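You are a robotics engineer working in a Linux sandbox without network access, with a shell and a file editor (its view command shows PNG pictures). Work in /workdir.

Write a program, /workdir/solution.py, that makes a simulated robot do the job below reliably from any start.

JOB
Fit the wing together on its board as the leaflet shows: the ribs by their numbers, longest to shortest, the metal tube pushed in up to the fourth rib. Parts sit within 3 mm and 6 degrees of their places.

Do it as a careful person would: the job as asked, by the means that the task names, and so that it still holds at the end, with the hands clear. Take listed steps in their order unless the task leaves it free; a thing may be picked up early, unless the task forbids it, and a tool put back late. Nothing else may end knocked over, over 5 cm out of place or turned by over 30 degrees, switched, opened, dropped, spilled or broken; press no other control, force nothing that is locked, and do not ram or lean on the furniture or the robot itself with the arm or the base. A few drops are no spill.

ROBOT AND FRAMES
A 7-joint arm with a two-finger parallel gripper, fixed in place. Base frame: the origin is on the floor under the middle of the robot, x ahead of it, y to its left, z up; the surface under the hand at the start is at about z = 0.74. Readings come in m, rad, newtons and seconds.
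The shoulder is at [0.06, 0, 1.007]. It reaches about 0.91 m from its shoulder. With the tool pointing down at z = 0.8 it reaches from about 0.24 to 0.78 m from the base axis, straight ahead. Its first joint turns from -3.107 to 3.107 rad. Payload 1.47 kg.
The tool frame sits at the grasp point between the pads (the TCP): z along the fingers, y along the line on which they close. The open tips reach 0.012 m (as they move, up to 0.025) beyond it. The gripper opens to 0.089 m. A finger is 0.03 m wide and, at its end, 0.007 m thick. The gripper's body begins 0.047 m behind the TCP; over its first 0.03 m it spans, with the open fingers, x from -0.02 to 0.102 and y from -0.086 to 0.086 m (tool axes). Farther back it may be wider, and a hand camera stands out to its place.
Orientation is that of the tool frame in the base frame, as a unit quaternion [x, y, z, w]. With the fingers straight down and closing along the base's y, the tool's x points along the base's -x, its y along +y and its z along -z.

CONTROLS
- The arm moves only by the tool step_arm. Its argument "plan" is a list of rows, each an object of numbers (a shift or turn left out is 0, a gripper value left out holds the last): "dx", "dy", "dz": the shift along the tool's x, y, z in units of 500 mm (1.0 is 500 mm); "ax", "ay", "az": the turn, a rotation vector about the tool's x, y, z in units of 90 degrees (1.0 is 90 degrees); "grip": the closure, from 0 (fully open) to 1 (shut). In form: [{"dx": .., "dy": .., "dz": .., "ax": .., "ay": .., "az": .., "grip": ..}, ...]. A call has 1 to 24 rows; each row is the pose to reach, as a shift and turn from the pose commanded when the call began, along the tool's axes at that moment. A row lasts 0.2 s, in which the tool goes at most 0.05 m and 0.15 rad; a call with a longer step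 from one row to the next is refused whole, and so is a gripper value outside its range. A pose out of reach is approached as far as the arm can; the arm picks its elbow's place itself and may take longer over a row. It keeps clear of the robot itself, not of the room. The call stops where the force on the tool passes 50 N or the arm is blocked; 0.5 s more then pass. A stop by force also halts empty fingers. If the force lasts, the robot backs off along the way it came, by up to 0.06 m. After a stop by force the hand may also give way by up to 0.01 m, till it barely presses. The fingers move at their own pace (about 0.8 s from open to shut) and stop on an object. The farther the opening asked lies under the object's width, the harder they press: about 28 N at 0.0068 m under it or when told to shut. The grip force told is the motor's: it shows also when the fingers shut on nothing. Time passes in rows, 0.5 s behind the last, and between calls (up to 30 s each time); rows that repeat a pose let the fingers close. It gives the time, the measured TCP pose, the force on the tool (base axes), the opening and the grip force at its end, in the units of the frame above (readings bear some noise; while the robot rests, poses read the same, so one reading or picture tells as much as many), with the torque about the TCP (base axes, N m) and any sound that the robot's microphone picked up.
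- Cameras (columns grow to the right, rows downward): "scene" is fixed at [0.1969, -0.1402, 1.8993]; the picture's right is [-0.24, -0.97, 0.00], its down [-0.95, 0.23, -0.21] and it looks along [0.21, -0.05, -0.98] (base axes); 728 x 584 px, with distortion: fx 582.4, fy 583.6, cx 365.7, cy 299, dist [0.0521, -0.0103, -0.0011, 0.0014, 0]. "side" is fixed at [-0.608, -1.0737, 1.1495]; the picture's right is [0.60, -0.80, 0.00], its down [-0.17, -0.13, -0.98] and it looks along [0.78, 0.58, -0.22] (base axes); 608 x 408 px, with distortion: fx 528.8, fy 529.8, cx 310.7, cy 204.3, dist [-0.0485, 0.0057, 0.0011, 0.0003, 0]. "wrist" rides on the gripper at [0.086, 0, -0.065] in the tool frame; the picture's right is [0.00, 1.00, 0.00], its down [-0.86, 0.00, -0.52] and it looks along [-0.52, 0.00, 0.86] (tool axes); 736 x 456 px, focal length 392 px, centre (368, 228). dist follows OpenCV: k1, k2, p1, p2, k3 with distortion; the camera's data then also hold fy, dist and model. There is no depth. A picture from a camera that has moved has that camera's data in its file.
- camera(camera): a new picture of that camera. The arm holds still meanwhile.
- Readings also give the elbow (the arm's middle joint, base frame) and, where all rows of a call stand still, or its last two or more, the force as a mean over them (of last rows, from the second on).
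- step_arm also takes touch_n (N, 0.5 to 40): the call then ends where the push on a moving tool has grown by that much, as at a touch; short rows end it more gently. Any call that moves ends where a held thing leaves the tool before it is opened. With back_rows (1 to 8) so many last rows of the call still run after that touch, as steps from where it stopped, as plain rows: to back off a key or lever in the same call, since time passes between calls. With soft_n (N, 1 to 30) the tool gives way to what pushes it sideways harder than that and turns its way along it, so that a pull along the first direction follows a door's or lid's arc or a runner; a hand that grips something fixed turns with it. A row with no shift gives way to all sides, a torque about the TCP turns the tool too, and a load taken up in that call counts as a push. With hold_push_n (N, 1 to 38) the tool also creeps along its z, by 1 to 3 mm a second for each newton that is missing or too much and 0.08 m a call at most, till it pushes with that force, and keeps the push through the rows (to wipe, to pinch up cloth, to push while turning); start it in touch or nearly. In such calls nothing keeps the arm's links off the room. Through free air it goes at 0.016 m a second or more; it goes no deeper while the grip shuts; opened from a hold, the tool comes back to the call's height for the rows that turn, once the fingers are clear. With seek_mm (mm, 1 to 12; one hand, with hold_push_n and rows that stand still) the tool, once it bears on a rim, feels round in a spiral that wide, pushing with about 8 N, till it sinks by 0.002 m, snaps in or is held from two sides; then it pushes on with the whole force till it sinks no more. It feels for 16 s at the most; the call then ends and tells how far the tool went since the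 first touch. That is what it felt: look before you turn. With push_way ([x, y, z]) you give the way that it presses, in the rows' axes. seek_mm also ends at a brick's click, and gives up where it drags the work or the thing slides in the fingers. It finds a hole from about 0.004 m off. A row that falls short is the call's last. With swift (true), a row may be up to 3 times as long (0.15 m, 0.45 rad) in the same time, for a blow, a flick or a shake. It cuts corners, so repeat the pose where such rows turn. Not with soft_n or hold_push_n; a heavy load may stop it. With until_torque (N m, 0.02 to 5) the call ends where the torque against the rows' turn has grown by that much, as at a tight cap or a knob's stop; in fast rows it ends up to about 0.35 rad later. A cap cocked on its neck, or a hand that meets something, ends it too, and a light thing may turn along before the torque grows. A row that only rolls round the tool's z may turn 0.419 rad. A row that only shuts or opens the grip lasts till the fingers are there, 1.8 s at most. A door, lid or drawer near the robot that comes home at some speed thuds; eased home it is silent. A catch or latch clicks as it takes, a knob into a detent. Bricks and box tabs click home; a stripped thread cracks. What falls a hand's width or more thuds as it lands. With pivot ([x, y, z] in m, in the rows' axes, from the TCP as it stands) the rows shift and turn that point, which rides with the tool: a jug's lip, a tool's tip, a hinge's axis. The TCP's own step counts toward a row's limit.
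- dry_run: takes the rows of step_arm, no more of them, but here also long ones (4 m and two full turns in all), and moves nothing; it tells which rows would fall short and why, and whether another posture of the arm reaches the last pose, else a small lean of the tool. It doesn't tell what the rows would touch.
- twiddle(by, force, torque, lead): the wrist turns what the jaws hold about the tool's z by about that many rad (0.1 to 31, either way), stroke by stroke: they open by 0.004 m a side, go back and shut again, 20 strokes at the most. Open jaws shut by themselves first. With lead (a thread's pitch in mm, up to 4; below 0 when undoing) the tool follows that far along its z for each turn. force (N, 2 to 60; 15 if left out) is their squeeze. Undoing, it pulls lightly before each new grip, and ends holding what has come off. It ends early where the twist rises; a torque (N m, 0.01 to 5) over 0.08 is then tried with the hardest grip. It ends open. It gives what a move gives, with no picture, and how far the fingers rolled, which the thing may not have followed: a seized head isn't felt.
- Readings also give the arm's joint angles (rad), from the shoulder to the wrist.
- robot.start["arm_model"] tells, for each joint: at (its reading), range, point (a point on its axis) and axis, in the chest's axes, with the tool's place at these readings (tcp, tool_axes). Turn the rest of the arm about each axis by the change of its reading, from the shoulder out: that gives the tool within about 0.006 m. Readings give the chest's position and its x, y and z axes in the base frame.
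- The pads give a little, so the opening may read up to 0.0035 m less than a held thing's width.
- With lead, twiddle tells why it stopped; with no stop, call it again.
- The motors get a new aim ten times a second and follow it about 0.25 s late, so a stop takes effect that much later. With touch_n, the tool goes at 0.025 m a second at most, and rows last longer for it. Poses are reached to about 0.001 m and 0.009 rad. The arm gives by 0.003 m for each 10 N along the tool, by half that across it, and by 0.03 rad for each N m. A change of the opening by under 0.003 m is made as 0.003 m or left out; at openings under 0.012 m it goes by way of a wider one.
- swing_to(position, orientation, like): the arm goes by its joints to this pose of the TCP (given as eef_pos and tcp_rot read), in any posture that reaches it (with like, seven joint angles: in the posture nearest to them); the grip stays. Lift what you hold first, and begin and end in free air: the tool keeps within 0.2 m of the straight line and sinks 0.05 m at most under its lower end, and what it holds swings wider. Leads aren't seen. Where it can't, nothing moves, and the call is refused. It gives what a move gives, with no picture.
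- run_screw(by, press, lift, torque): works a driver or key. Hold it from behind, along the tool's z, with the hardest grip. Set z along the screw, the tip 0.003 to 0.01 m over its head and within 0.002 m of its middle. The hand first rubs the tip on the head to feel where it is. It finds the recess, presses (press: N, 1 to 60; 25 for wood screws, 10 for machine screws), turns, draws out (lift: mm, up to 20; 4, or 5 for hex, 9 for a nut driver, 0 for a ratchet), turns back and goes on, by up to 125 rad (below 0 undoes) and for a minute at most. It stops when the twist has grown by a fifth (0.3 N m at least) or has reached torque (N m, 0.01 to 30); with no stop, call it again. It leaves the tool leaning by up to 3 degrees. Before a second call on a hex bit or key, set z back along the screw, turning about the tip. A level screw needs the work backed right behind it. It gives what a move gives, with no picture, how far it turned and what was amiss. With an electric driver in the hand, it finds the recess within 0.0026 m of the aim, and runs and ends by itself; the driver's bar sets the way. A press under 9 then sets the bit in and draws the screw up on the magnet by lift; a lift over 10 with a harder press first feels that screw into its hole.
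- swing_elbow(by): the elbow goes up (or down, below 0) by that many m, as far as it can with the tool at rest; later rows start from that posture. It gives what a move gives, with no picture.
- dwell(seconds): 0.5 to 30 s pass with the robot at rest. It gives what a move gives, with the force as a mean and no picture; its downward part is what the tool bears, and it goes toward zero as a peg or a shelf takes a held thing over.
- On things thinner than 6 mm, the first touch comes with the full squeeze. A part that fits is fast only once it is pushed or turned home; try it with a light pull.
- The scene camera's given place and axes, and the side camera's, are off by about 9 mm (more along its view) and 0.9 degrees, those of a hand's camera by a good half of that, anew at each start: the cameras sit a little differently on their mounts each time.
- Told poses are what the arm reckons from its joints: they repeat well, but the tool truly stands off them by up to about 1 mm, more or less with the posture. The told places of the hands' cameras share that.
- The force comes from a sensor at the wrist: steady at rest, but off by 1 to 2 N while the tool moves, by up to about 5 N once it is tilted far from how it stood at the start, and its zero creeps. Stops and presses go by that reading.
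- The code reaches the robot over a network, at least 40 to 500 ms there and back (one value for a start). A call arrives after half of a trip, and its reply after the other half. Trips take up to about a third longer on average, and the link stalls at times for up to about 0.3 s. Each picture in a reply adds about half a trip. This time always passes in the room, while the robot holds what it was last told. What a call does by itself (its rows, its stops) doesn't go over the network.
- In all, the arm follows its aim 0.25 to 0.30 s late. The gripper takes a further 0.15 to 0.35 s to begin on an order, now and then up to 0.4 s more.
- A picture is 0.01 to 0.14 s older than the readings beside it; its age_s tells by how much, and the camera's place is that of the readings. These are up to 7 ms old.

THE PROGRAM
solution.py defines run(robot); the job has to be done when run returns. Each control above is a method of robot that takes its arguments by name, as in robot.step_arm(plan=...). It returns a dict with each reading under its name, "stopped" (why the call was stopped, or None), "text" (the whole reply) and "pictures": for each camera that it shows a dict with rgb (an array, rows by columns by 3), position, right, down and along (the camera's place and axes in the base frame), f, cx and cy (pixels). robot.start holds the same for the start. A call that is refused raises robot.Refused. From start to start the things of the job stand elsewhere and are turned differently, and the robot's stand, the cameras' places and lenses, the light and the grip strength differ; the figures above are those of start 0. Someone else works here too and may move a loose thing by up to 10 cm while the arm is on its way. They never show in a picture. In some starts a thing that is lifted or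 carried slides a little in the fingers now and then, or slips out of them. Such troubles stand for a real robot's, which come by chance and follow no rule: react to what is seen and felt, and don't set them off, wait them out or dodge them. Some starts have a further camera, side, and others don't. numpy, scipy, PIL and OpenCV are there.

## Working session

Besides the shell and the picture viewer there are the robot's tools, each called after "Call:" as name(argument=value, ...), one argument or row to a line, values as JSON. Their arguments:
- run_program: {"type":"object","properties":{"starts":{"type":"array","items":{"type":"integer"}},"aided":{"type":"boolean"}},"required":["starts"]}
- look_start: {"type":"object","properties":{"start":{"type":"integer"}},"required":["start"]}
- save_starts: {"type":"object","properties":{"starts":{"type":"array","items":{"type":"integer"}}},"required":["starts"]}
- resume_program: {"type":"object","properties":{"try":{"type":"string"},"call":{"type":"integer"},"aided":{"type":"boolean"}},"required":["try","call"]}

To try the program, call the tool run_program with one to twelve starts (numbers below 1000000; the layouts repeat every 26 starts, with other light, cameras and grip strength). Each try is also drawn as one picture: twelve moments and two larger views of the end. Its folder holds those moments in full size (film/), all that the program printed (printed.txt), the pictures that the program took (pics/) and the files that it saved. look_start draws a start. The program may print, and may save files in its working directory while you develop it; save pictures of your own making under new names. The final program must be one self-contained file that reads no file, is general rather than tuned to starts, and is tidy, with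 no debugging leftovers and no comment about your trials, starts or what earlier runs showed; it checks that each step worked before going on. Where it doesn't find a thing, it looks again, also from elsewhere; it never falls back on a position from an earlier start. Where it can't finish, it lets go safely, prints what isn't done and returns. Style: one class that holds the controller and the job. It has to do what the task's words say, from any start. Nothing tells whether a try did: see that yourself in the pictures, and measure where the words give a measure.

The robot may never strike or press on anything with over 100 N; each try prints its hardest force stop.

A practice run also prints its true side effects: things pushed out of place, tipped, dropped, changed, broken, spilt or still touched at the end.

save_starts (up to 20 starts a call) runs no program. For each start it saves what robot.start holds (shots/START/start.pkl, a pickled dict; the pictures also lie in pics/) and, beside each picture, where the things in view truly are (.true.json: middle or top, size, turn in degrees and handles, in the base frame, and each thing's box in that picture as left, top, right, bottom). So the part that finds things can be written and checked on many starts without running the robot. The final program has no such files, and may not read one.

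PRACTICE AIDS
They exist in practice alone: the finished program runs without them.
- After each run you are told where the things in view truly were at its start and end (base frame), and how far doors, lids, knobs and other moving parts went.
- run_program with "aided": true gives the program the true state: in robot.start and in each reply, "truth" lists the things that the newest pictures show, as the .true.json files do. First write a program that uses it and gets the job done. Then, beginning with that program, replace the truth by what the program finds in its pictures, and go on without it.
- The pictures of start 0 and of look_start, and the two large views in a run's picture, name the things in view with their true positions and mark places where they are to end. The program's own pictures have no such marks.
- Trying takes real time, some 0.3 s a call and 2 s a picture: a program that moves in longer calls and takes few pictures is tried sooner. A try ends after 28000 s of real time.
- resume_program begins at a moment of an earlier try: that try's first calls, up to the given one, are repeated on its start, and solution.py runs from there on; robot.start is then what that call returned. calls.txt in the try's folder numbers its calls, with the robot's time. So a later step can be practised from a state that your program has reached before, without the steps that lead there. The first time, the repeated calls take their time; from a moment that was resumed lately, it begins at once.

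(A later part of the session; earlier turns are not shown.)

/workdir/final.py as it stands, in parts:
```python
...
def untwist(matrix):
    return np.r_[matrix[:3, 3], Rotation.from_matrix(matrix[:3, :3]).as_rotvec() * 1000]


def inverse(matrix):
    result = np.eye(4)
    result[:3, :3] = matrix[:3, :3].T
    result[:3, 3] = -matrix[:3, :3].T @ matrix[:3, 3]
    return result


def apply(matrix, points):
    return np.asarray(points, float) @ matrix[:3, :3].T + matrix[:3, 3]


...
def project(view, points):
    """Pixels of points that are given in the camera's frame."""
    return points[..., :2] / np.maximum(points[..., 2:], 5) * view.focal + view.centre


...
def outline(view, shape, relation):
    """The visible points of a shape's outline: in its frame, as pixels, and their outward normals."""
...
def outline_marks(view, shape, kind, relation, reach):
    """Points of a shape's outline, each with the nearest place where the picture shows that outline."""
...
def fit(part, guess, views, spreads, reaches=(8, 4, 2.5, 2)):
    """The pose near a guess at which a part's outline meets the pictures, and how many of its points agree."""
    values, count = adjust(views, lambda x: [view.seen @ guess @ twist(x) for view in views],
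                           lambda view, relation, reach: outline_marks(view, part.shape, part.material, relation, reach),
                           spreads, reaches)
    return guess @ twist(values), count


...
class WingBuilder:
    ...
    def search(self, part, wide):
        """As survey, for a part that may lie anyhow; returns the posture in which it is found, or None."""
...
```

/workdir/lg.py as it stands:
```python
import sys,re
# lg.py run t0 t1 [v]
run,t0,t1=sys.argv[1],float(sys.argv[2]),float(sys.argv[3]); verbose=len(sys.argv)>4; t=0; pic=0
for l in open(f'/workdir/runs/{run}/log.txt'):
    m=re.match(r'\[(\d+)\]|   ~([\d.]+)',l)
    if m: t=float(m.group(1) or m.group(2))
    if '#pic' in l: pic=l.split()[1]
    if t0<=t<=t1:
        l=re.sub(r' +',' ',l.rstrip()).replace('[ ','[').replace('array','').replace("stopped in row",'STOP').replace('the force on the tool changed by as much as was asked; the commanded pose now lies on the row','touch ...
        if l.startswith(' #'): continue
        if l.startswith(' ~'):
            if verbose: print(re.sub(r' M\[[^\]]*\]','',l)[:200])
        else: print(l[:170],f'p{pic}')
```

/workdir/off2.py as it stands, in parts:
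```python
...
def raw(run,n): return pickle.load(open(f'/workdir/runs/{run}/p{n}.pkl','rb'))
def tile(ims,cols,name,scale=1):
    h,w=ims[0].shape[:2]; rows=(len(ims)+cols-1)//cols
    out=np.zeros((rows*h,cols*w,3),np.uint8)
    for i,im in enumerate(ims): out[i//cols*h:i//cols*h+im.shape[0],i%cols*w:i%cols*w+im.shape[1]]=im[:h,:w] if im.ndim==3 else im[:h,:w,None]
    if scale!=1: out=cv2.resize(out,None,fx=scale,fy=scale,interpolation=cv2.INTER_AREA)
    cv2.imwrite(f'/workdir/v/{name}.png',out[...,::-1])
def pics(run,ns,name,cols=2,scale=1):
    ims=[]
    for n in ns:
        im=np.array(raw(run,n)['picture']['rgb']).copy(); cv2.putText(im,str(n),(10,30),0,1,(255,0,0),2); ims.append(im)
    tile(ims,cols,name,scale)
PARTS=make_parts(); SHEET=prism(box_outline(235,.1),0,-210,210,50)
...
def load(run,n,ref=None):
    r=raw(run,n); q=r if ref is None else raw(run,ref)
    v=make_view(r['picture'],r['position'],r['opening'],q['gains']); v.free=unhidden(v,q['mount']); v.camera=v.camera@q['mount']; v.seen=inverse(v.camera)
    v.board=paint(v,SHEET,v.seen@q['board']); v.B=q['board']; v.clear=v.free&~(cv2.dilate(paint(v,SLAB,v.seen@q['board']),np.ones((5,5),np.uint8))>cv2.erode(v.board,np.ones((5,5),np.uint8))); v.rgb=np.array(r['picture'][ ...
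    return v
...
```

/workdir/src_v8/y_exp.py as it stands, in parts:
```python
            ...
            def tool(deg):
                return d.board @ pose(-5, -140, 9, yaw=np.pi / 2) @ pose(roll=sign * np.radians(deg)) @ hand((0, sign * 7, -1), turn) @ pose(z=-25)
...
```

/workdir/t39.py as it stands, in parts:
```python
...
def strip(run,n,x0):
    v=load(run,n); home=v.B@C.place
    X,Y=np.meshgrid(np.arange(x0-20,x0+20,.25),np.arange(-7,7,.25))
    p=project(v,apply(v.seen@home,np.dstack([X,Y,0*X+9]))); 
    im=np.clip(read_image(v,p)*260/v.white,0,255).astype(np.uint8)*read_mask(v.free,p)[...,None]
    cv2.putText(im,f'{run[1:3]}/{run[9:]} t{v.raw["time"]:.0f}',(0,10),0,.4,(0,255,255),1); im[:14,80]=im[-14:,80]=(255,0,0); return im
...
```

View /workdir/v/a.png

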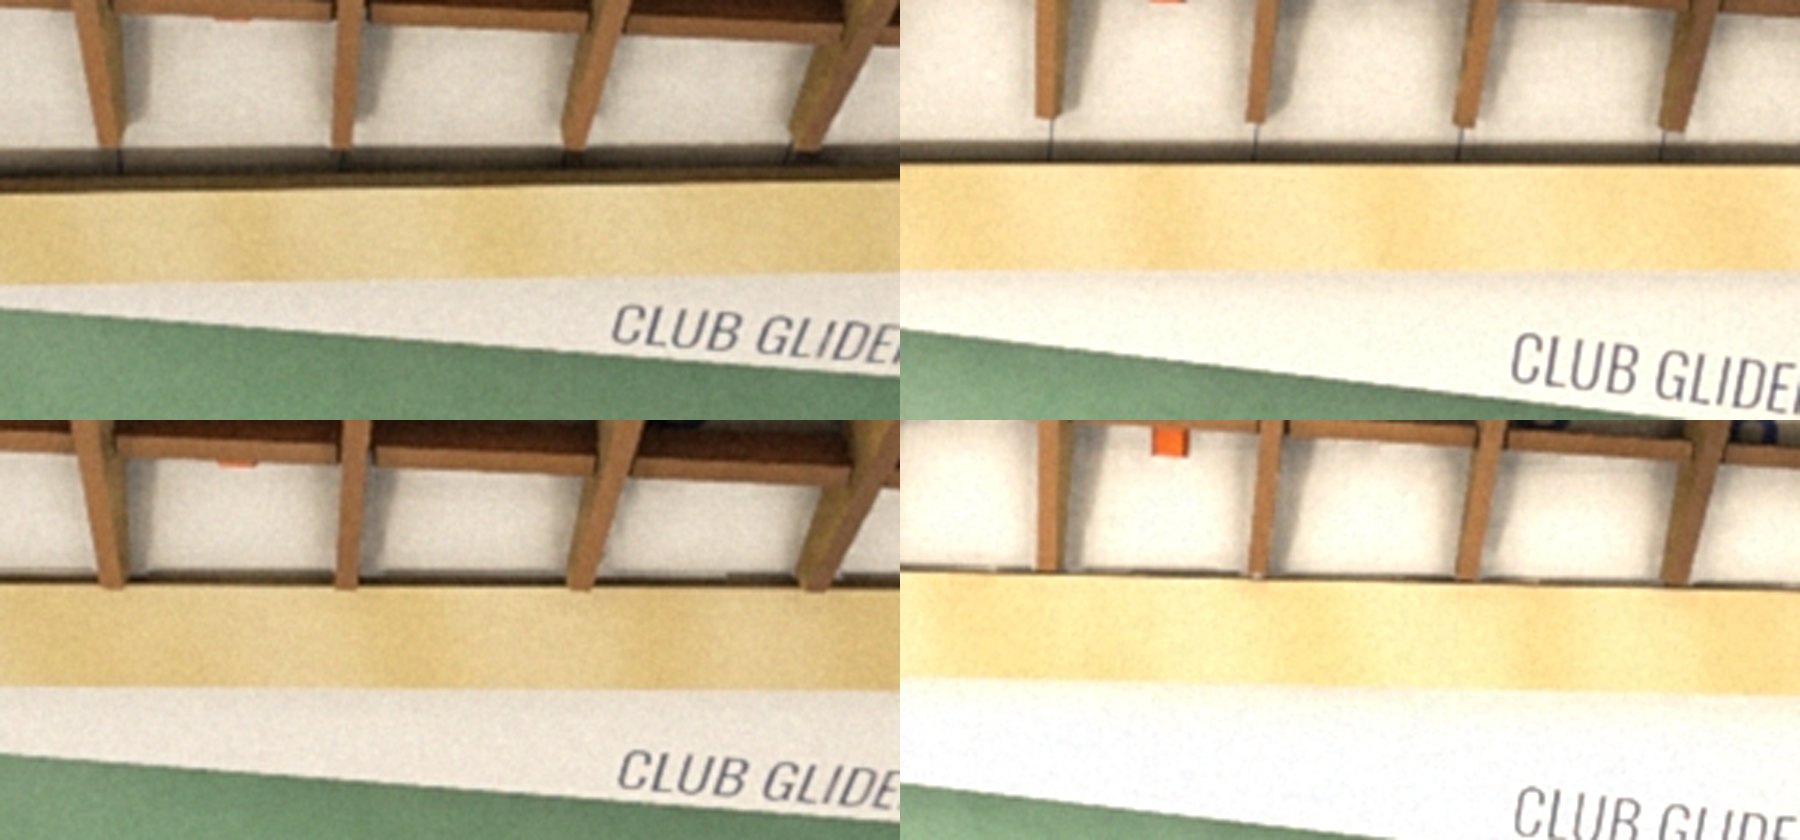

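```bash
cd /workdir && python lg.py 033_start106 430 1320 | grep -v -e '^   ' | grep -v -e 'board \[' -e hover -e 'grip ' | cut -c1-170 | sed -n 1,110p; echo; python lg.py 033_start111 50 200 | grep -v '^   ' | cut -c1-170 | head -24; python - <<'EOF'
import glob,re,numpy as np,collections
rows=collections.defaultdict(list)
for f in sorted(glob.glob('/workdir/runs/03[0-3]*/log.txt')):
    part=None;last=None
    for l in open(f):
        if '=====' in l: part=l.split('===== ')[1].strip()
        m=re.search(r'\] board \[(.*)\] (\d+)',l)
        if m: last=[float(x) for x in m.group(1).split()]+[int(m.group(2))]
        m=re.search(r'in hand \[(.*)\] (\d+)',l)
        if m: rows[part].append(last+[float(x) for x in m.group(1).split()]+[int(m.group(2))])
for p,r in rows.items():
    r=np.array(r); print(p,len(r),'count',np.percentile(r[:,6],[0,5,50]).round(),'board sd',r[:,:2].std(0).round(2),'max',abs(r[:,:2]).max(0),'hand mean',r[:,7:9].mean(0).round(2),'sd',r[:,7:9].std(0).round(2))
EOF
```

```text
[436] in hand [-0.05 -0.1 -0. -0. -0. -0.28] 46 p45
[442] lowered [0.1 0. -0.2 -0.6 -2. -0.2] p45
[451] inspected rib 4 [-0. -0.2 0.5 -0. -5.1 -0.6] 115 0.9 p46
[451] ===== rib 5 p46
[476] in hand [0.22 -0.09 -0. -0. -0. -0.42] 37 p48
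[481] lowered [0.2 0.3 -0.5 -1.9 -1.3 1.4] p48
[490] inspected rib 5 [-0. -0.3 -0. -0. -8.1 0.1] 108 0.6 p49
[490] ===== rib 6 p49
[507] TROUBLE rib 6 it slipped out of the fingers p50
[510] ===== rib 6 p50
[517] guesses [] p51
[531] stray [34.7 690.3 743.8] ypr[63.4 0.1 0. ] 26 0.5 p53
[554] in hand [0.01 -0.13 0. -0. -0. -0.3 ] 38 p55
[560] lowered [0.4 0.2 -0.1 -1.8 -0.6 -3.6] p55
[568] inspected rib 6 [-0. -0.2 -0.3 -0. -14.7 0.5] 91 1.3 p56
[568] ===== leading edge p56
[575] inspected leading edge [-0. -0.2 -0.3 -0. 0.6 -1. ] 234 0.5 p57
[575] ===== trailing edge p57
[581] inspected trailing edge [0. 0. -0.7 -0. -1.3 0.5] 156 1.0 p58
[581] ===== rib 1 p58
[587] inspected rib 1 [0. -0.2 0.2 -0. -4.6 1.1] 152 0.6 p59
[587] ===== rib 2 p59
[593] inspected rib 2 [-0. -0.2 0.5 -0. -4.6 0.2] 116 0.8 p60
[593] ===== rib 3 p60
[599] inspected rib 3 [0. -0.2 0.2 -0. -3.7 0.7] 113 0.4 p61
[599] ===== rib 4 p61
[604] inspected rib 4 [-0. -0.3 0.4 -0. -6.3 -0.9] 118 0.9 p62
[604] ===== rib 5 p62
[610] inspected rib 5 [-0. -0.3 0.2 -0. -7.6 0.2] 110 0.7 p63
[610] ===== rib 6 p63
[616] inspected rib 6 [0. -0.2 -0.4 -0. -13.8 0.8] 90 1.3 p64
[616] ===== rib 7 p64
[637] in hand [0.33 -0.08 0. -0. -0. -0.71] 35 p66
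[642] lowered [0.2 0.4 -0.5 2.8 2.3 -0.9] p66
[651] inspected rib 7 [-0. -0.4 -0.2 -0. -10.5 0.4] 88 0.9 p67
[651] ===== rib 8 p67
[676] in hand [1.01 -0.07 -0. -0. 0. -0.65] 35 p69
[682] lowered [0.5 -0. -3.1 2.3 5.1 1.3] p69
[691] inspected rib 8 [-0. -0.2 0.7 -0. -5.4 -0.2] 101 1.0 p70
[691] ===== leading edge p70
[698] inspected leading edge [-0. -0.2 -0.3 -0. -1.1 -0.3] 219 0.5 p71
[698] ===== trailing edge p71
[704] inspected trailing edge [-0. -0.5 6.1 0. -0.7 -6.2] 25 6.4 p72
[709] inspected trailing edge [-0. -0.3 6.4 -0. 0.8 -4.2] 31 6.5 p73
[709] ===== trailing edge p73
[716] guesses [(1.94, ([318., 315.]))] p74
[730] identified trailing edge 0 [313.2 318.3 765.6] ypr[-37.4 0.4 -0.1] 0.66 p76
[751] in hand [-0. -0.37 0. -0. -0. -1.08] 54 p78
[756] lowered [-0.4 -0.2 -4.3 0.7 5.7 2.5] p78
[760] lowered [0. -0.2 -3.8 -2. -1.9 0.6] p78
[765] lowered [0.6 -0.1 -3.6 -2. -1.9 2.5] p78
[770] lowered [0. -0.3 -3.6 -2. -1.9 0.6] p78
[775] lowered [-0.1 -0.3 -5.7 0.5 -0.7 -3.8] p78
[779] lowered [1. -0.1 -3.5 0.5 -0.7 -2. ] p78
[784] lowered [0.3 -0.5 -5.6 -0. 3.8 -3.8] p78
[789] lowered [0.8 0.2 -4.2 -0.7 1.9 -2. ] p78
[794] lowered [0.4 0.1 -1.4 -0. 3.8 -2. ] p78
[804] inspected trailing edge [0. 0.1 -0.6 -0. -1.8 1. ] 143 1.0 p79
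[804] ===== carbon spar p79
[812] guesses [(1.61, ([675., 206.]))] p80
[821] measured carbon spar 0 [675.2 202.7 752.4] ypr[46. 0. 0.] 0.7 True p81
[846] in hand [-0. -0.14 -0. 0. 0. -1.01] 24 p84
[852] lowered [0.5 -0.2 -0.7 1.5 1.3 -1.8] p84
[862] pressed 0.2 p84
[872] pressed -0.1 p84
[883] crept 1.2 p85
[890] inspected carbon spar [1.3 0. 0. 0. 0. 0. ] 88 1.3 p86
[890] ===== tip block p86
[899] guesses [(1.69, ([40., 524.]))] p87
[906] measured tip block 0 [39.5 520. 740.4] ypr[-26.9 -0. -0. ] 0.99 True p88
[930] in hand [-3.2 -0.22 -0. 0. -0. -1.08] 94 p90
[934] lowered [0.4 0.2 -9.2 -0.6 2.2 4.4] p90
[944] pressed 0.0 p90
[952] inspected tip block [-0.1 0. 0.1 -0. -0. -2.7] 170 0.2 p91
[952] ===== tube p91
[960] guesses [(1.81, ([758., 126.]))] p92
[970] measured tube 0 [757. 125. 752.4] ypr[46.3 0. 0. ] 0.67 True p93
[1003] poked 0 0 [-129.9 0. 0.9] p94
[1012] poked 0 1.4 [-129.9 0.3 2.7] p94
[1020] poked 0 -1.4 [-129.9 -0. -0.3] p94
[1028] poked 1.2 0.7 [-129.9 1.2 1.6] p94
[1036] poked -1.2 0.7 [-129.8 -1. 1.7] p94
[1045] poked 1.2 -0.7 [-129.7 0.9 0.2] p94
[1054] poked -1.2 -0.7 [-129.8 -1.4 0.2] p94
[1062] poked 0 2.8 [-129.7 0.2 3.2] p94
[1070] poked 0 -2.8 [-130.1 -0.1 -1.9] p94
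[1072] TROUBLE tube it does not go through the holes p94
[1077] ===== tube p94
[1086] guesses [(1.48, ([204., 556.]))] p95
[1100] identified tube 0 [201.9 558.7 754.1] ypr[135. 7.7 0.1] 0.5 p97
[1116] TROUBLE tube the fingers did not get round it p98
[1119] ===== tube p98
[1129] guesses [(1.45, ([203., 557.]))] p99
[1144] identified tube 0 [202. 558.6 754.5] ypr[135. 7.7 0. ] 0.49 p101
[1193] poked 0 0 [-55.8 -0.2 0.6] p102
[1222] pushed 40.4 p103
[1258] pushed -1.9 p104
[1261] ===== leading edge p104
[1269] inspected leading edge [-0. -0.1 -0.1 -0. -1.1 0. ] 206 0.3 p105
[1269] ===== trailing edge p105
[1274] inspected trailing edge [0. 0.1 -0.7 -0. -1.3 1. ] 154 1.0 p106
[1274] ===== carbon spar p106
[1282] crept 4.7 p107
[1308] crept 0.0 p108
[1308] ===== tip block p108
[1316] inspected tip block [0.1 -0.3 0.2 -0. -0. 0.9] 155 0.4 p109

[59] calibrated [-5.97 2.36 5.98 -0.24 0.64 -2.08 -7.19 -2.42 0.92 0.07] 5988 p8
[70] guesses [(1.9, ([642., 239.])), (0.81, ([594., 110.]))] p9
[78] measured main spar 0 [641. 241.8 741. ] ypr[43. -0.1 -0.8] 0.88 True p10
[78] grip 0.48 [-72. 0. 28.6] ypr[0. 0. 180.] [588.4 192.7 769.6] ypr[43. 0. 180.] 4.0 p10
[86] hover [-0. 0.1 -0. -0. -0. -0.2] 178 p11
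[91] TROUBLE main spar the fingers did not get round it p11
[94] ===== main spar p11
[103] guesses [(0.92, ([641., 242.])), (0.79, ([600., 116.])), (1.58, ([648., 74.]))] p12
[120] identified leading edge 0 [643.8 69.9 752.6] ypr[47.1 -0.1 -0. ] 0.88 p14
[143] identified main spar 0 [641. 242. 741.] ypr[43.1 -0.1 -0.2] 0.99 p16
[143] grip 0.8 [-22.2 0. 30.7] ypr[0. -9.7 180. ] [624.8 226.9 771.8] ypr[43.1 -9.7 180. ] 4.0 p16
[157] hover [0. -0.1 -0. -0. -0. -0.6] 150 p17
[171] board [-0.18 0. -0.18 0.12 0.3 -0.46] 397 p18
[171] in hand [-0. 0. 0. 0. -0. 0.25] 55 p18
[177] lowered [-0.2 -0.2 -0.2 -4.2 2.7 -1.1] p18
[188] board [0.14 0.15 -0.12 0.11 0.26 0.43] 1121 p19
[188] inspected main spar [-0. 0.3 -0.1 0. 4.3 -2.9] 293 1.0 p19
[188] ===== main spar p19
[193] board [-0.06 0.07 -0.13 0.09 0.25 0.06] 1118 p20
[193] inspected main spar [-0. 0.3 -0.1 0. 4.3 -2.9] 292 1.0 p20
[193] ===== rear spar p20
main spar 45 count [187. 267. 420.] board sd [0.15 0.11] max [0.33 0.32] hand mean [ 0.   -0.03] sd [0.   0.17]
rear spar 45 count [178. 214. 356.] board sd [0.22 0.2 ] max [0.48 0.43] hand mean [ 0.   -0.01] sd [0.   0.14]
leading edge 44 count [ 63. 116. 179.] board sd [0.27 0.17] max [0.65 0.34] hand mean [0.   0.01] sd [0.   0.11]
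trailing edge 49 count [ 11.  28. 142.] board sd [0.35 0.35] max [1.5  1.72] hand mean [ 0.   -0.02] sd [0.   0.32]
rib 1 47 count [135. 145. 199.] board sd [0.23 0.18] max [0.64 0.58] hand mean [0.32 0.07] sd [0.71 0.26]
rib 2 45 count [156. 169. 215.] board sd [0.18 0.16] max [0.39 0.36] hand mean [ 0.27 -0.01] sd [0.35 0.15]
rib 3 46 count [156. 168. 220.] board sd [0.26 0.19] max [1.19 0.51] hand mean [0.04 0.03] sd [0.43 0.3 ]
rib 4 51 count [ 63. 134. 224.] board sd [0.21 0.33] max [0.52 2.05] hand mean [0.15 0.09] sd [0.66 0.27]
rib 5 45 count [135. 140. 233.] board sd [0.15 0.18] max [0.5  0.47] hand mean [0.16 0.11] sd [0.61 0.24]
rib 6 37 count [186. 192. 247.] board sd [0.19 0.16] max [0.42 0.41] hand mean [0.1  0.07] sd [0.32 0.15]
rib 7 42 count [123. 153. 196.] board sd [0.14 0.21] max [0.4  0.78] hand mean [0.09 0.01] sd [0.37 0.29]
rib 8 49 count [ 94. 114. 147.] board sd [0.18 0.14] max [0.62 0.32] hand mean [-0.17  0.03] sd [0.94 0.28]
carbon spar 47 count [40. 44. 83.] board sd [0.27 0.27] max [0.8  0.79] hand mean [0.   0.02] sd [0.   0.15]
tip block 42 count [ 51.  75. 104.] board sd [0.29 0.21] max [0.89 0.75] hand mean [-0.28  0.01] sd [0.97 0.35]
tube 6 count [26. 26. 30.] board sd [0.28 0.25] max [0.52 0.45] hand mean [ 0.   -0.03] sd [0.   0.18]
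```

```bash
cd /workdir && python lg.py 033_start111 85 92 v | cut -c1-220; python lg.py 033_start106 968 1013 v | cut -c1-200 | grep -v swing; python lg.py 033_start106 655 684 v | cut -c1-200 | grep -v swing; cat > t64.py <<'EOF'
from off2 import *
ims=[]
for run,n,k in (('033_start106',69,11),('033_start107',54,10),('033_start107',57,11),('033_start106',66,10)):
    v=load(run,n); part=PARTS[k]; g=v.tool@v.raw['held']
    place,count=fit(part,g,[v],[2,0.5,0.01,0.01,0.01,3])
    pts,pix,nor=outline_marks(v,part.shape,'rib',v.seen@place,2)
    c=project(v,apply(v.seen@place,(part.length/2-22,0,15))).astype(int); S=6
    x0,y0=c[0]-35,c[1]-75
    im=cv2.resize(v.rgb[y0:y0+150,x0:x0+70],None,fx=S,fy=S,interpolation=cv2.INTER_CUBIC)
    for p in outline(v,part.shape,v.seen@place)[1]: cv2.circle(im,tuple(((p-(x0,y0)+.5)*S).astype(int)),2,(0,0,255),-1)
    for p in pix: cv2.circle(im,tuple(((p-(x0,y0)+.5)*S).astype(int)),2,(255,0,0),-1)
    print(untwist(inverse(g)@place).round(2),count,(abs(nor[:,1])>0.7).sum())
    ims.append(im)
tile(ims,4,'a')
EOF
python t64.py
```

```text
[86] hover [-0. 0.1 -0. -0. -0. -0.2] 178 p11
 ~88.0 at [588.3 192.8 797.6] h43 e[0.8 -0. -0.3 -1.5 3.7 -0.6] F[0.0, 0.2, 0.3] o12.7 g0.1
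 ~90.6 at [588.3 192.8 769.6] h43 e[0.3 0.1 -7.5 -1.5 3.7 -0.6] F[0.2, 0.2, 0.6] o12.7 g0.1 {5} STOP 8: touch's line, as far along as the tool got
[91] TROUBLE main spar the fingers did not get round it p11
 ~968.9 at [740.9 142.1 851. ] h137 e[-0.4 0.5 -0.6 -0.8 -5.1 -4.3] F[0.2, -0.3, 0.2] o88.8 g0.1
[970] measured tube 0 [757. 125. 752.4] ypr[46.3 0. 0. ] 0.67 True p93
[970] grip 0.19 [-28. 0. 23.8] ypr[0. 0. 180.] [737.7 104.8 776.2] ypr[46.3 0. 180. ] 8.0 p93
 ~975.8 at [735.4 102.3 865. ] h46 e[0.5 0.3 0. 3.4 -2.9 0.1] F[0.4, -0.2, -0.1] o17.2 g0.0
 ~978.4 at [735.4 102.3 832.4] h46 e[-0. 0.6 0.8 3.4 -2.9 -1.7] F[-0.1, -0.2, -0.3] o17.2 g0.0
[980] hover [0. -0.6 -0. 0. -0. -11.3] 38 p94
 ~982.2 at [737.9 104.6 804.2] h46 e[-0.2 0.3 -0.8 1.1 2.6 0.3] F[0.1, 0.0, 0.0] o17.2 g0.0
 ~985.5 at [737.9 104.6 776.2] h46 e[-0.3 -0. -0.2 1.1 2.6 0.3] F[-0.3, -0.2, -0.3] o17.2 g0.0 {5}
 ~987.2 at [737.9 104.6 776.2] h46 e[-0.2 0. -0.6 1.1 2.6 0.3] F[0.2, -0.2, -0.3] o8.0 g26.8
 ~988.9 at [737.9 104.6 806.2] h46 e[-0.2 -0.1 -0.5 1.1 2.6 0.3] F[0.1, -0.3, -0.2] o8.0 g26.4
 ~994.7 at [225.3 541.6 819.4] h-38 e[0.9 0.2 0.2 -2.5 2.7 1.9] F[0.4, -0.4, -0.4] o8.0 g27.5
 ~996.2 at [180.8 579.6 807.4] h-45 e[-0.4 0.4 -0.2 -1.1 -0. -0.5] F[0.2, -0.2, -0.3] o7.6 g26.8
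 ~997.6 at [180.8 579.6 792.8] h-45 e[0. 0.2 0.2 -3.7 -1.1 -0.5] F[0.1, -0.1, -0.4] o7.6 g27.5
 ~999.0 at [183.6 576.8 792.8] h-45 e[0.5 0.5 0.2 -1.1 -0. -0.5] F[0.1, -0.2, -0.1] o7.6 g27.0 {2}
 ~1003.4 at [190. 570.4 792.8] h-45 e[-2.9 -0. -0.5 -1.1 -0. -0.5] F[-0.8, 0.6, 0.0] o7.6 g27.0 {2} STOP 18: touch's line, as far along as the tool got
[1003] poked 0 0 [-129.9 0. 0.9] p94
 ~1004.9 at [180.8 579.6 792.8] h-45 e[-0.1 -0.3 -0.2 -1.1 -0. -3.1] F[0.0, 0.1, -0.1] o7.6 g26.5
 ~1006.0 at [180.8 579.6 794.2] h-45 e[0.3 -0.5 -0.1 -1.1 -0. -0.5] F[0.0, -0.2, -0.2] o7.6 g26.4
 ~1007.3 at [183.6 576.8 794.2] h-45 e[-0.3 -0.3 -0.3 -1.1 -0. -0.5] F[0.0, -0.1, -0.2] o7.6 g26.7 {2}
 ~1011.7 at [190. 570.4 794.2] h-45 e[-2.9 -0.3 -0.9 -1.1 -0. -0.5] F[-0.7, 0.6, -0.2] o7.6 g26.6 {2} STOP 18: touch's line, as far along as the tool got
[1012] poked 0 1.4 [-129.9 0.3 2.7] p94
 ~656.5 at [103. 652. 865.] h63 e[0.2 0.8 -0.5 0. 0. 3. ] F[0.2, -0.1, 0.1] o13.2 g0.0
 ~660.3 at [103. 652. 836.7] h63 e[-0.2 0.1 -0.7 0. 0. 3. ] F[0.3, -0.1, 0.0] o13.2 g0.0
[662] hover [0.4 -0.3 0.5 0. 0. -1.3] 45 p68
 ~663.5 at [105. 655.2 804.1] h63 e[-0.1 0.3 -0. -1.7 -1. 1.7] F[0.3, -0.3, -0.2] o13.2 g0.1
 ~666.9 at [105. 655.2 776.1] h63 e[0.5 0. 0.2 0. 0. 1.7] F[0.4, -0.1, 0.0] o13.2 g0.1 {5}
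 ~668.4 at [105. 655.2 776.1] h63 e[0.5 -0.1 -0.6 0. 0. 1.7] F[0.7, 0.1, 0.1] o4.0 g24.9
 ~670.1 at [105. 655.2 806.1] h63 e[0.2 0.4 -0.5 0. 0. 1.7] F[0.4, -0.1, -0.3] o4.0 g24.8
 ~675.0 at [487.2 275.7 816.2] h45 e[0.2 0.6 -0.8 -0. -0. 0.2] F[0.3, -0.2, -0.3] o4.0 g24.5
[676] board [-0.18 -0.02 0.15 0.08 -0.14 0.46] 160 p69
[676] in hand [1.01 -0.07 -0. -0. 0. -0.65] 35 p69
 ~678.1 at [486.3 275.2 809.4] h45 e[0.3 -0.3 -0.1 -0.6 1.8 1.3] F[0.1, -0.3, -0.1] o4.0 g24.7
 ~681.8 at [486.3 275.2 789.4] h45 e[0.5 -0. -6.1 2.3 5.1 1.3] F[1.1, 0.6, 0.4] o4.0 g24.7 {5} STOP 14: touch's line, as far along as the tool got
[682] lowered [0.5 -0. -3.1 2.3 5.1 1.3] p69
 ~683.3 at [486.3 275.2 795.5] h45 e[-0.1 -0.7 0.2 5.4 -2.2 1.3] F[0.3, -0.3, 0.0] o12.0 g0.0
[ 1.01 -0.07 -0.   -0.    0.   -0.65] 35 2
[ 0.41  0.08 -0.   -0.    0.    0.8 ] 49 2
[-0.62 -0.01 -0.   -0.    0.    0.36] 58 2
[ 0.33 -0.08  0.   -0.   -0.   -0.71] 35 2
```

View /workdir/v/a.png

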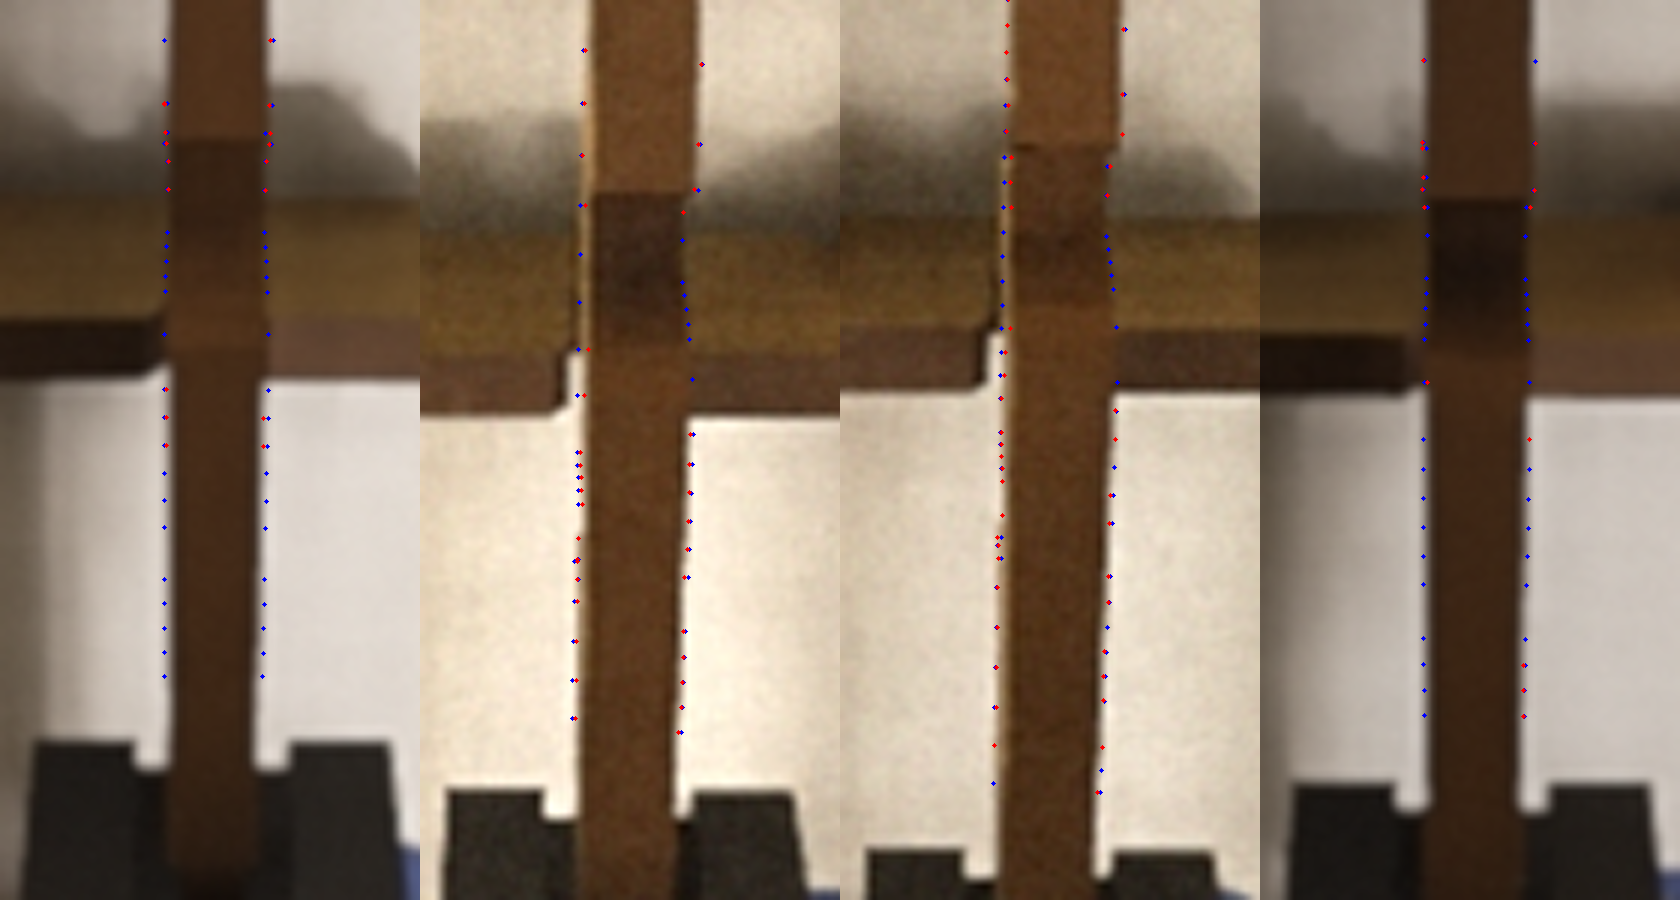

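```bash
cd /workdir && sed -i 's/part.length\/2-22,0,15/part.length\/2,0,15/; s/x0,y0=c\[0\]-35,c\[1\]-75/x0,y0=c[0]-20,c[1]-20/; s/y0:y0+150,x0:x0+70/y0:y0+50,x0:x0+40/; s/S=6/S=10/' t64.py && python t64.py && cat > t65.py <<'EOF'
import glob,re,numpy as np,collections,pickle
rows=[]
for f in sorted(glob.glob('/workdir/runs/0[23]*/log.txt')):
    part=None;F=[];first=False
    for l in open(f):
        if '=====' in l: part=l.split('===== ')[1].strip()
        m=re.search(r' h(-?\d+) e\[(.*?)\] F\[(.*?)\]',l)
        if m:
            h=np.radians(float(m.group(1))); fx,fy,fz=[float(x) for x in m.group(3).split(',')]; F.append(fx*np.cos(h)+fy*np.sin(h))
        m=re.search(r'in hand \[(.*)\] (\d+)',l)
        if m: ih=float(m.group(1).split()[0]); first=True
        m=re.search(r'lowered \[(.*)\]',l)
        if m and first and part.startswith('rib'):
            x=[float(x) for x in m.group(1).split()]; first=False
            rows.append((int(part[4]),ih,F[-1]-np.mean(F[-3:-1]),x[0],-x[2],x[4]))
r=np.array(rows); r=r[(r[:,4]<10)&(abs(r[:,1])<2)]
print(len(r))
for k in range(1,9):
    q=r[r[:,0]==k]; print(k,len(q),'inhand',q[:,1].mean().round(2),q[:,1].std().round(2),'F',q[:,2].mean().round(2),'x',q[:,3].mean().round(2),'h',q[:,4].mean().round(2),'>2:',(q[:,4]>2).sum(), 'x if high',q[q[:,4]>2,3].mean().round(2) if (q[:,4]>2).any() else '')
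for lo,hi in ((-2,-.5),(-.5,-.2),(-.2,0),(0,.2),(.2,.5),(.5,2)):
    q=r[(r[:,1]>=lo)&(r[:,1]<hi)]; print(lo,hi,len(q),'F',q[:,2].mean().round(2),'x',q[:,3].mean().round(2),'high',(q[:,4]>2).mean().round(2))
q=r[r[:,4]>2]; print('high: F',np.sort(q[:,2]).round(1)); print('x',np.sort(q[:,3]))
EOF
python t65.py
```

```text
[ 1.01 -0.07 -0.   -0.    0.   -0.65] 35 2
[ 0.41  0.08 -0.   -0.    0.    0.8 ] 49 2
[-0.62 -0.01 -0.   -0.    0.    0.36] 58 2
[ 0.33 -0.08  0.   -0.   -0.   -0.71] 35 2
617
1 81 inhand 0.24 0.48 F -0.12 x 0.36 h 0.51 >2: 7 x if high 0.63
2 81 inhand 0.3 0.32 F -0.1 x 0.46 h 0.6 >2: 11 x if high 0.57
3 83 inhand 0.07 0.41 F -0.1 x 0.4 h 0.66 >2: 11 x if high 0.55
4 82 inhand 0.12 0.3 F -0.04 x 0.4 h 1.03 >2: 13 x if high 0.87
5 76 inhand 0.08 0.32 F -0.05 x 0.35 h 0.77 >2: 9 x if high 0.38
6 73 inhand 0.09 0.42 F -0.13 x 0.38 h 0.94 >2: 8 x if high 0.71
7 72 inhand 0.11 0.28 F 0.01 x 0.47 h 1.33 >2: 10 x if high 0.61
8 69 inhand 0.1 0.3 F -0.03 x 0.33 h 1.12 >2: 10 x if high 0.48
-2 -0.5 21 F -0.23 x 0.4 high 0.48
-0.5 -0.2 40 F -0.06 x 0.3 high 0.12
-0.2 0 131 F -0.08 x 0.36 high 0.08
0 0.2 189 F -0.1 x 0.41 high 0.11
0.2 0.5 159 F -0.05 x 0.4 high 0.08
0.5 2 77 F -0.0 x 0.46 high 0.27
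high: F [-0.8 -0.6 -0.6 -0.5 -0.5 -0.4 -0.4 -0.4 -0.3 -0.3 -0.3 -0.3 -0.3 -0.3
 -0.2 -0.2 -0.2 -0.2 -0.2 -0.2 -0.2 -0.2 -0.1 -0.1 -0.1 -0.1 -0.1 -0.1
 -0.1 -0.1 -0.1 -0.  -0.  -0.  -0.  -0.  -0.  -0.  -0.  -0.   0.   0.
  0.   0.   0.   0.   0.   0.   0.   0.   0.1  0.1  0.1  0.1  0.2  0.2
  0.2  0.2  0.2  0.2  0.3  0.4  0.4  0.4  0.5  0.5  0.6  0.6  0.6  0.6
  0.7  0.9  1.2  1.3  1.4  1.7  1.8  2.   2.2]
x [-0.1 -0.1 -0.1 -0.1 -0.  -0.   0.1  0.1  0.1  0.1  0.1  0.1  0.1  0.1
  0.1  0.1  0.2  0.2  0.2  0.2  0.2  0.2  0.2  0.2  0.2  0.3  0.3  0.3
  0.3  0.3  0.3  0.4  0.4  0.4  0.4  0.4  0.4  0.4  0.5  0.5  0.5  0.5
  0.5  0.5  0.5  0.6  0.6  0.6  0.6  0.6  0.6  0.6  0.6  0.7  0.7  0.7
  0.7  0.7  0.7  0.7  0.7  0.7  0.8  0.8  0.9  0.9  0.9  1.   1.1  1.1
  1.1  1.2  1.2  1.3  2.   2.4  3.1  3.2  3.5]
```

View /workdir/v/a.png

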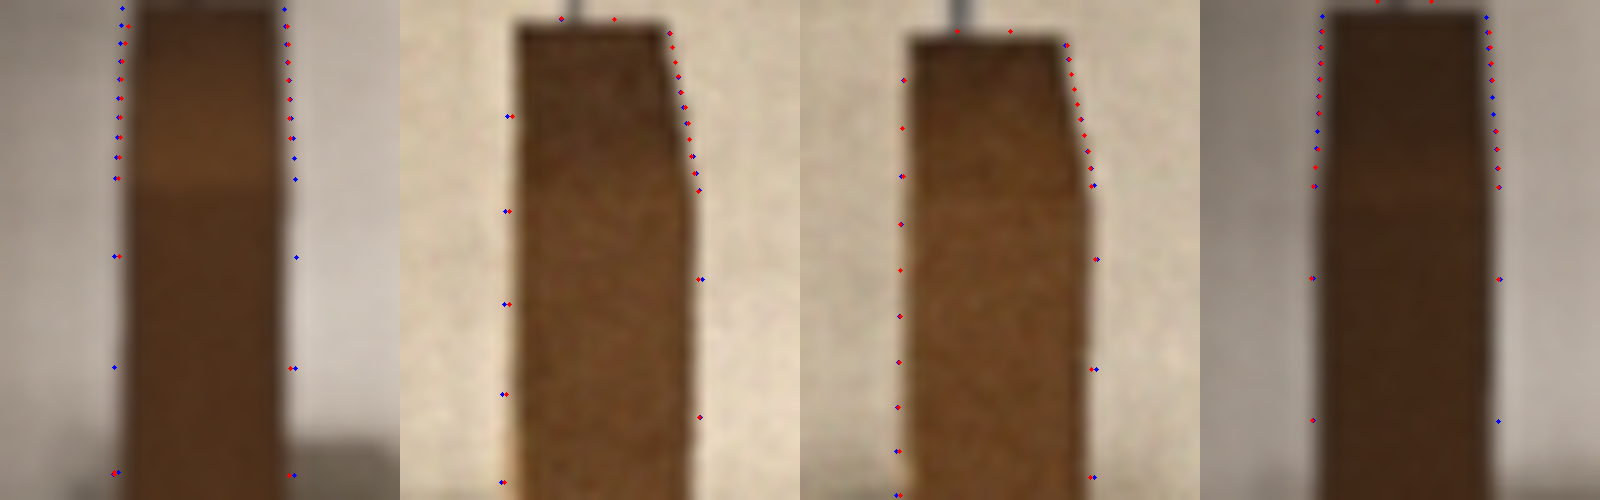

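```bash
cd /workdir && for r in 032_start70 032_start72; do echo $r; python lg.py $r 0 2000 | grep -e DROPPED -e 'inspected trailing' -e lowered -e 'in hand' -e '=====' | cut -c1-110 | awk '/inspected trailing/{n++} n>=1' | head -48 | grep -v '=====' ; done; python - <<'EOF'
from off2 import *
pics('033_start106',[93,94,96,97],'a',2,1)
EOF
```

```text
032_start70
[238] inspected trailing edge [-0. -0.1 -0.6 0. 2.5 0.1] 239 1.0 p32
[274] DROPPED rib 1 0.07 p36
[315] in hand [0.15 0.24 0. 0. 0. 13.83] 96 p41
[320] lowered [-0.4 0. -0.5 -1.9 6. 0.2] p41
[383] in hand [0.04 0.32 0. 0. -0. -0.48] 60 p47
[387] lowered [1.1 -0.1 -4.4 -4.1 -1.5 0.6] p47
[408] inspected trailing edge [-0. -0.1 -0.5 0. 3. 0.2] 220 1.0 p50
[430] in hand [0.15 0.07 0. 0. -0. 0.48] 76 p53
[435] lowered [0.2 -0.1 -0.1 -0.1 1.9 -1.2] p53
[462] in hand [-0.03 0.06 0. 0. -0. 1.04] 69 p56
[467] lowered [0.6 -0.1 -0.3 2.1 -0.5 -3.1] p56
[491] in hand [1.32 0.18 0. 0. -0. 1.99] 80 p59
[495] lowered [3.2 -0.6 -7.3 -1.2 -0.9 -4.7] p59
[499] lowered [3.2 0. -6.8 -1.2 1.1 -4.7] p59
[502] lowered [3. -0.3 -6.9 -1.2 1.1 -4.7] p59
[506] lowered [3. -0.1 -6.8 -1.2 3.1 -4.7] p59
[510] lowered [0.4 0.2 0.2 -3.2 5.4 -5.1] p59
[537] in hand [0.1 0.2 0. 0. -0. 0.73] 73 p62
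[542] lowered [0.2 0.1 -0. -3.7 -1.9 -2.4] p62
[571] in hand [-0.22 0.1 0. 0. -0. 2.19] 78 p65
[576] lowered [0.2 -0.2 -0.9 -2. 0. -3.9] p65
[603] in hand [0.06 0.2 0. 0. -0. 0.53] 66 p68
[607] lowered [0.5 0.3 -0.8 0. 0.1 -1.5] p68
[634] in hand [-0.18 0.2 0. 0. -0. 0.52] 63 p71
[639] lowered [0.2 0.3 -0.7 -0. -0.1 -2.4] p71
[658] inspected trailing edge [0. -0.3 7.8 -0. -11.9 4.7] 140 9.8 p74
[662] inspected trailing edge [0. -0.2 7.9 -0. -9.4 2.5] 143 9.5 p75
[711] in hand [-0. 0.22 0. -0. 0. 5.97] 43 p83
[716] lowered [-0.1 0.3 -1.7 4. 1.6 -5.3] p83
[725] inspected trailing edge [-0. -0. -0.5 0. -1.1 -0.9] 177 0.7 p84
[758] in hand [-0. 0.05 -0. -0. 0. 0.47] 42 p89
032_start72
[350] inspected trailing edge [0. -0.2 -0.9 0. 1.1 1.3] 221 1.1 p40
[392] DROPPED rib 1 0.63 p44
[434] in hand [-0.47 0.22 0. -0. 0. 0.13] 29 p49
[438] lowered [1.1 0. -11.7 3.9 5.2 -3.3] p49
[496] in hand [1.34 0.17 -0. -0. 0. -0.39] 43 p56
[501] lowered [0.7 0.1 0.2 4. 7.8 2.8] p56
[522] inspected trailing edge [-0. -0.1 5.4 -0. -1. -3.3] 119 5.6 p59
[527] inspected trailing edge [-0. 0.1 5.6 -0. -0.7 -3.4] 124 5.7 p60
[788] in hand [0. 0.19 0. -0. -0. -1.85] 71 p89
[793] lowered [0. -0.4 1.2 4.5 1.2 -0.3] p89
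[803] inspected trailing edge [-0. -0.3 -1.2 0. -0. -0.4] 206 1.3 p90
[828] in hand [-0.11 0.1 -0. -0. 0. -0.47] 35 p93
[834] lowered [0.6 -0.4 -0.4 0. 1. -1.6] p93
[853] inspected trailing edge [0. -0.1 -1. 0. -0.3 0.3] 210 1.1 p96
[885] in hand [-0.11 0.12 0. 0. -0. 0.5 ] 33 p100
[890] lowered [0.1 -0.4 -0.3 -1.4 1.4 -0.9] p100
[920] DROPPED rib 4 0.91 p102
[983] in hand [-0.19 0.26 0. 0. -0. 1.05] 47 p109
[988] lowered [0.1 0.2 -0.2 -0.5 -3.7 -0.9] p109
[1008] inspected trailing edge [0. -0. -0.7 0. 0. 0.8] 153 0.7 p112
[1051] in hand [-0. 0.13 -0. -0. -0. 0.47] 25 p118
```

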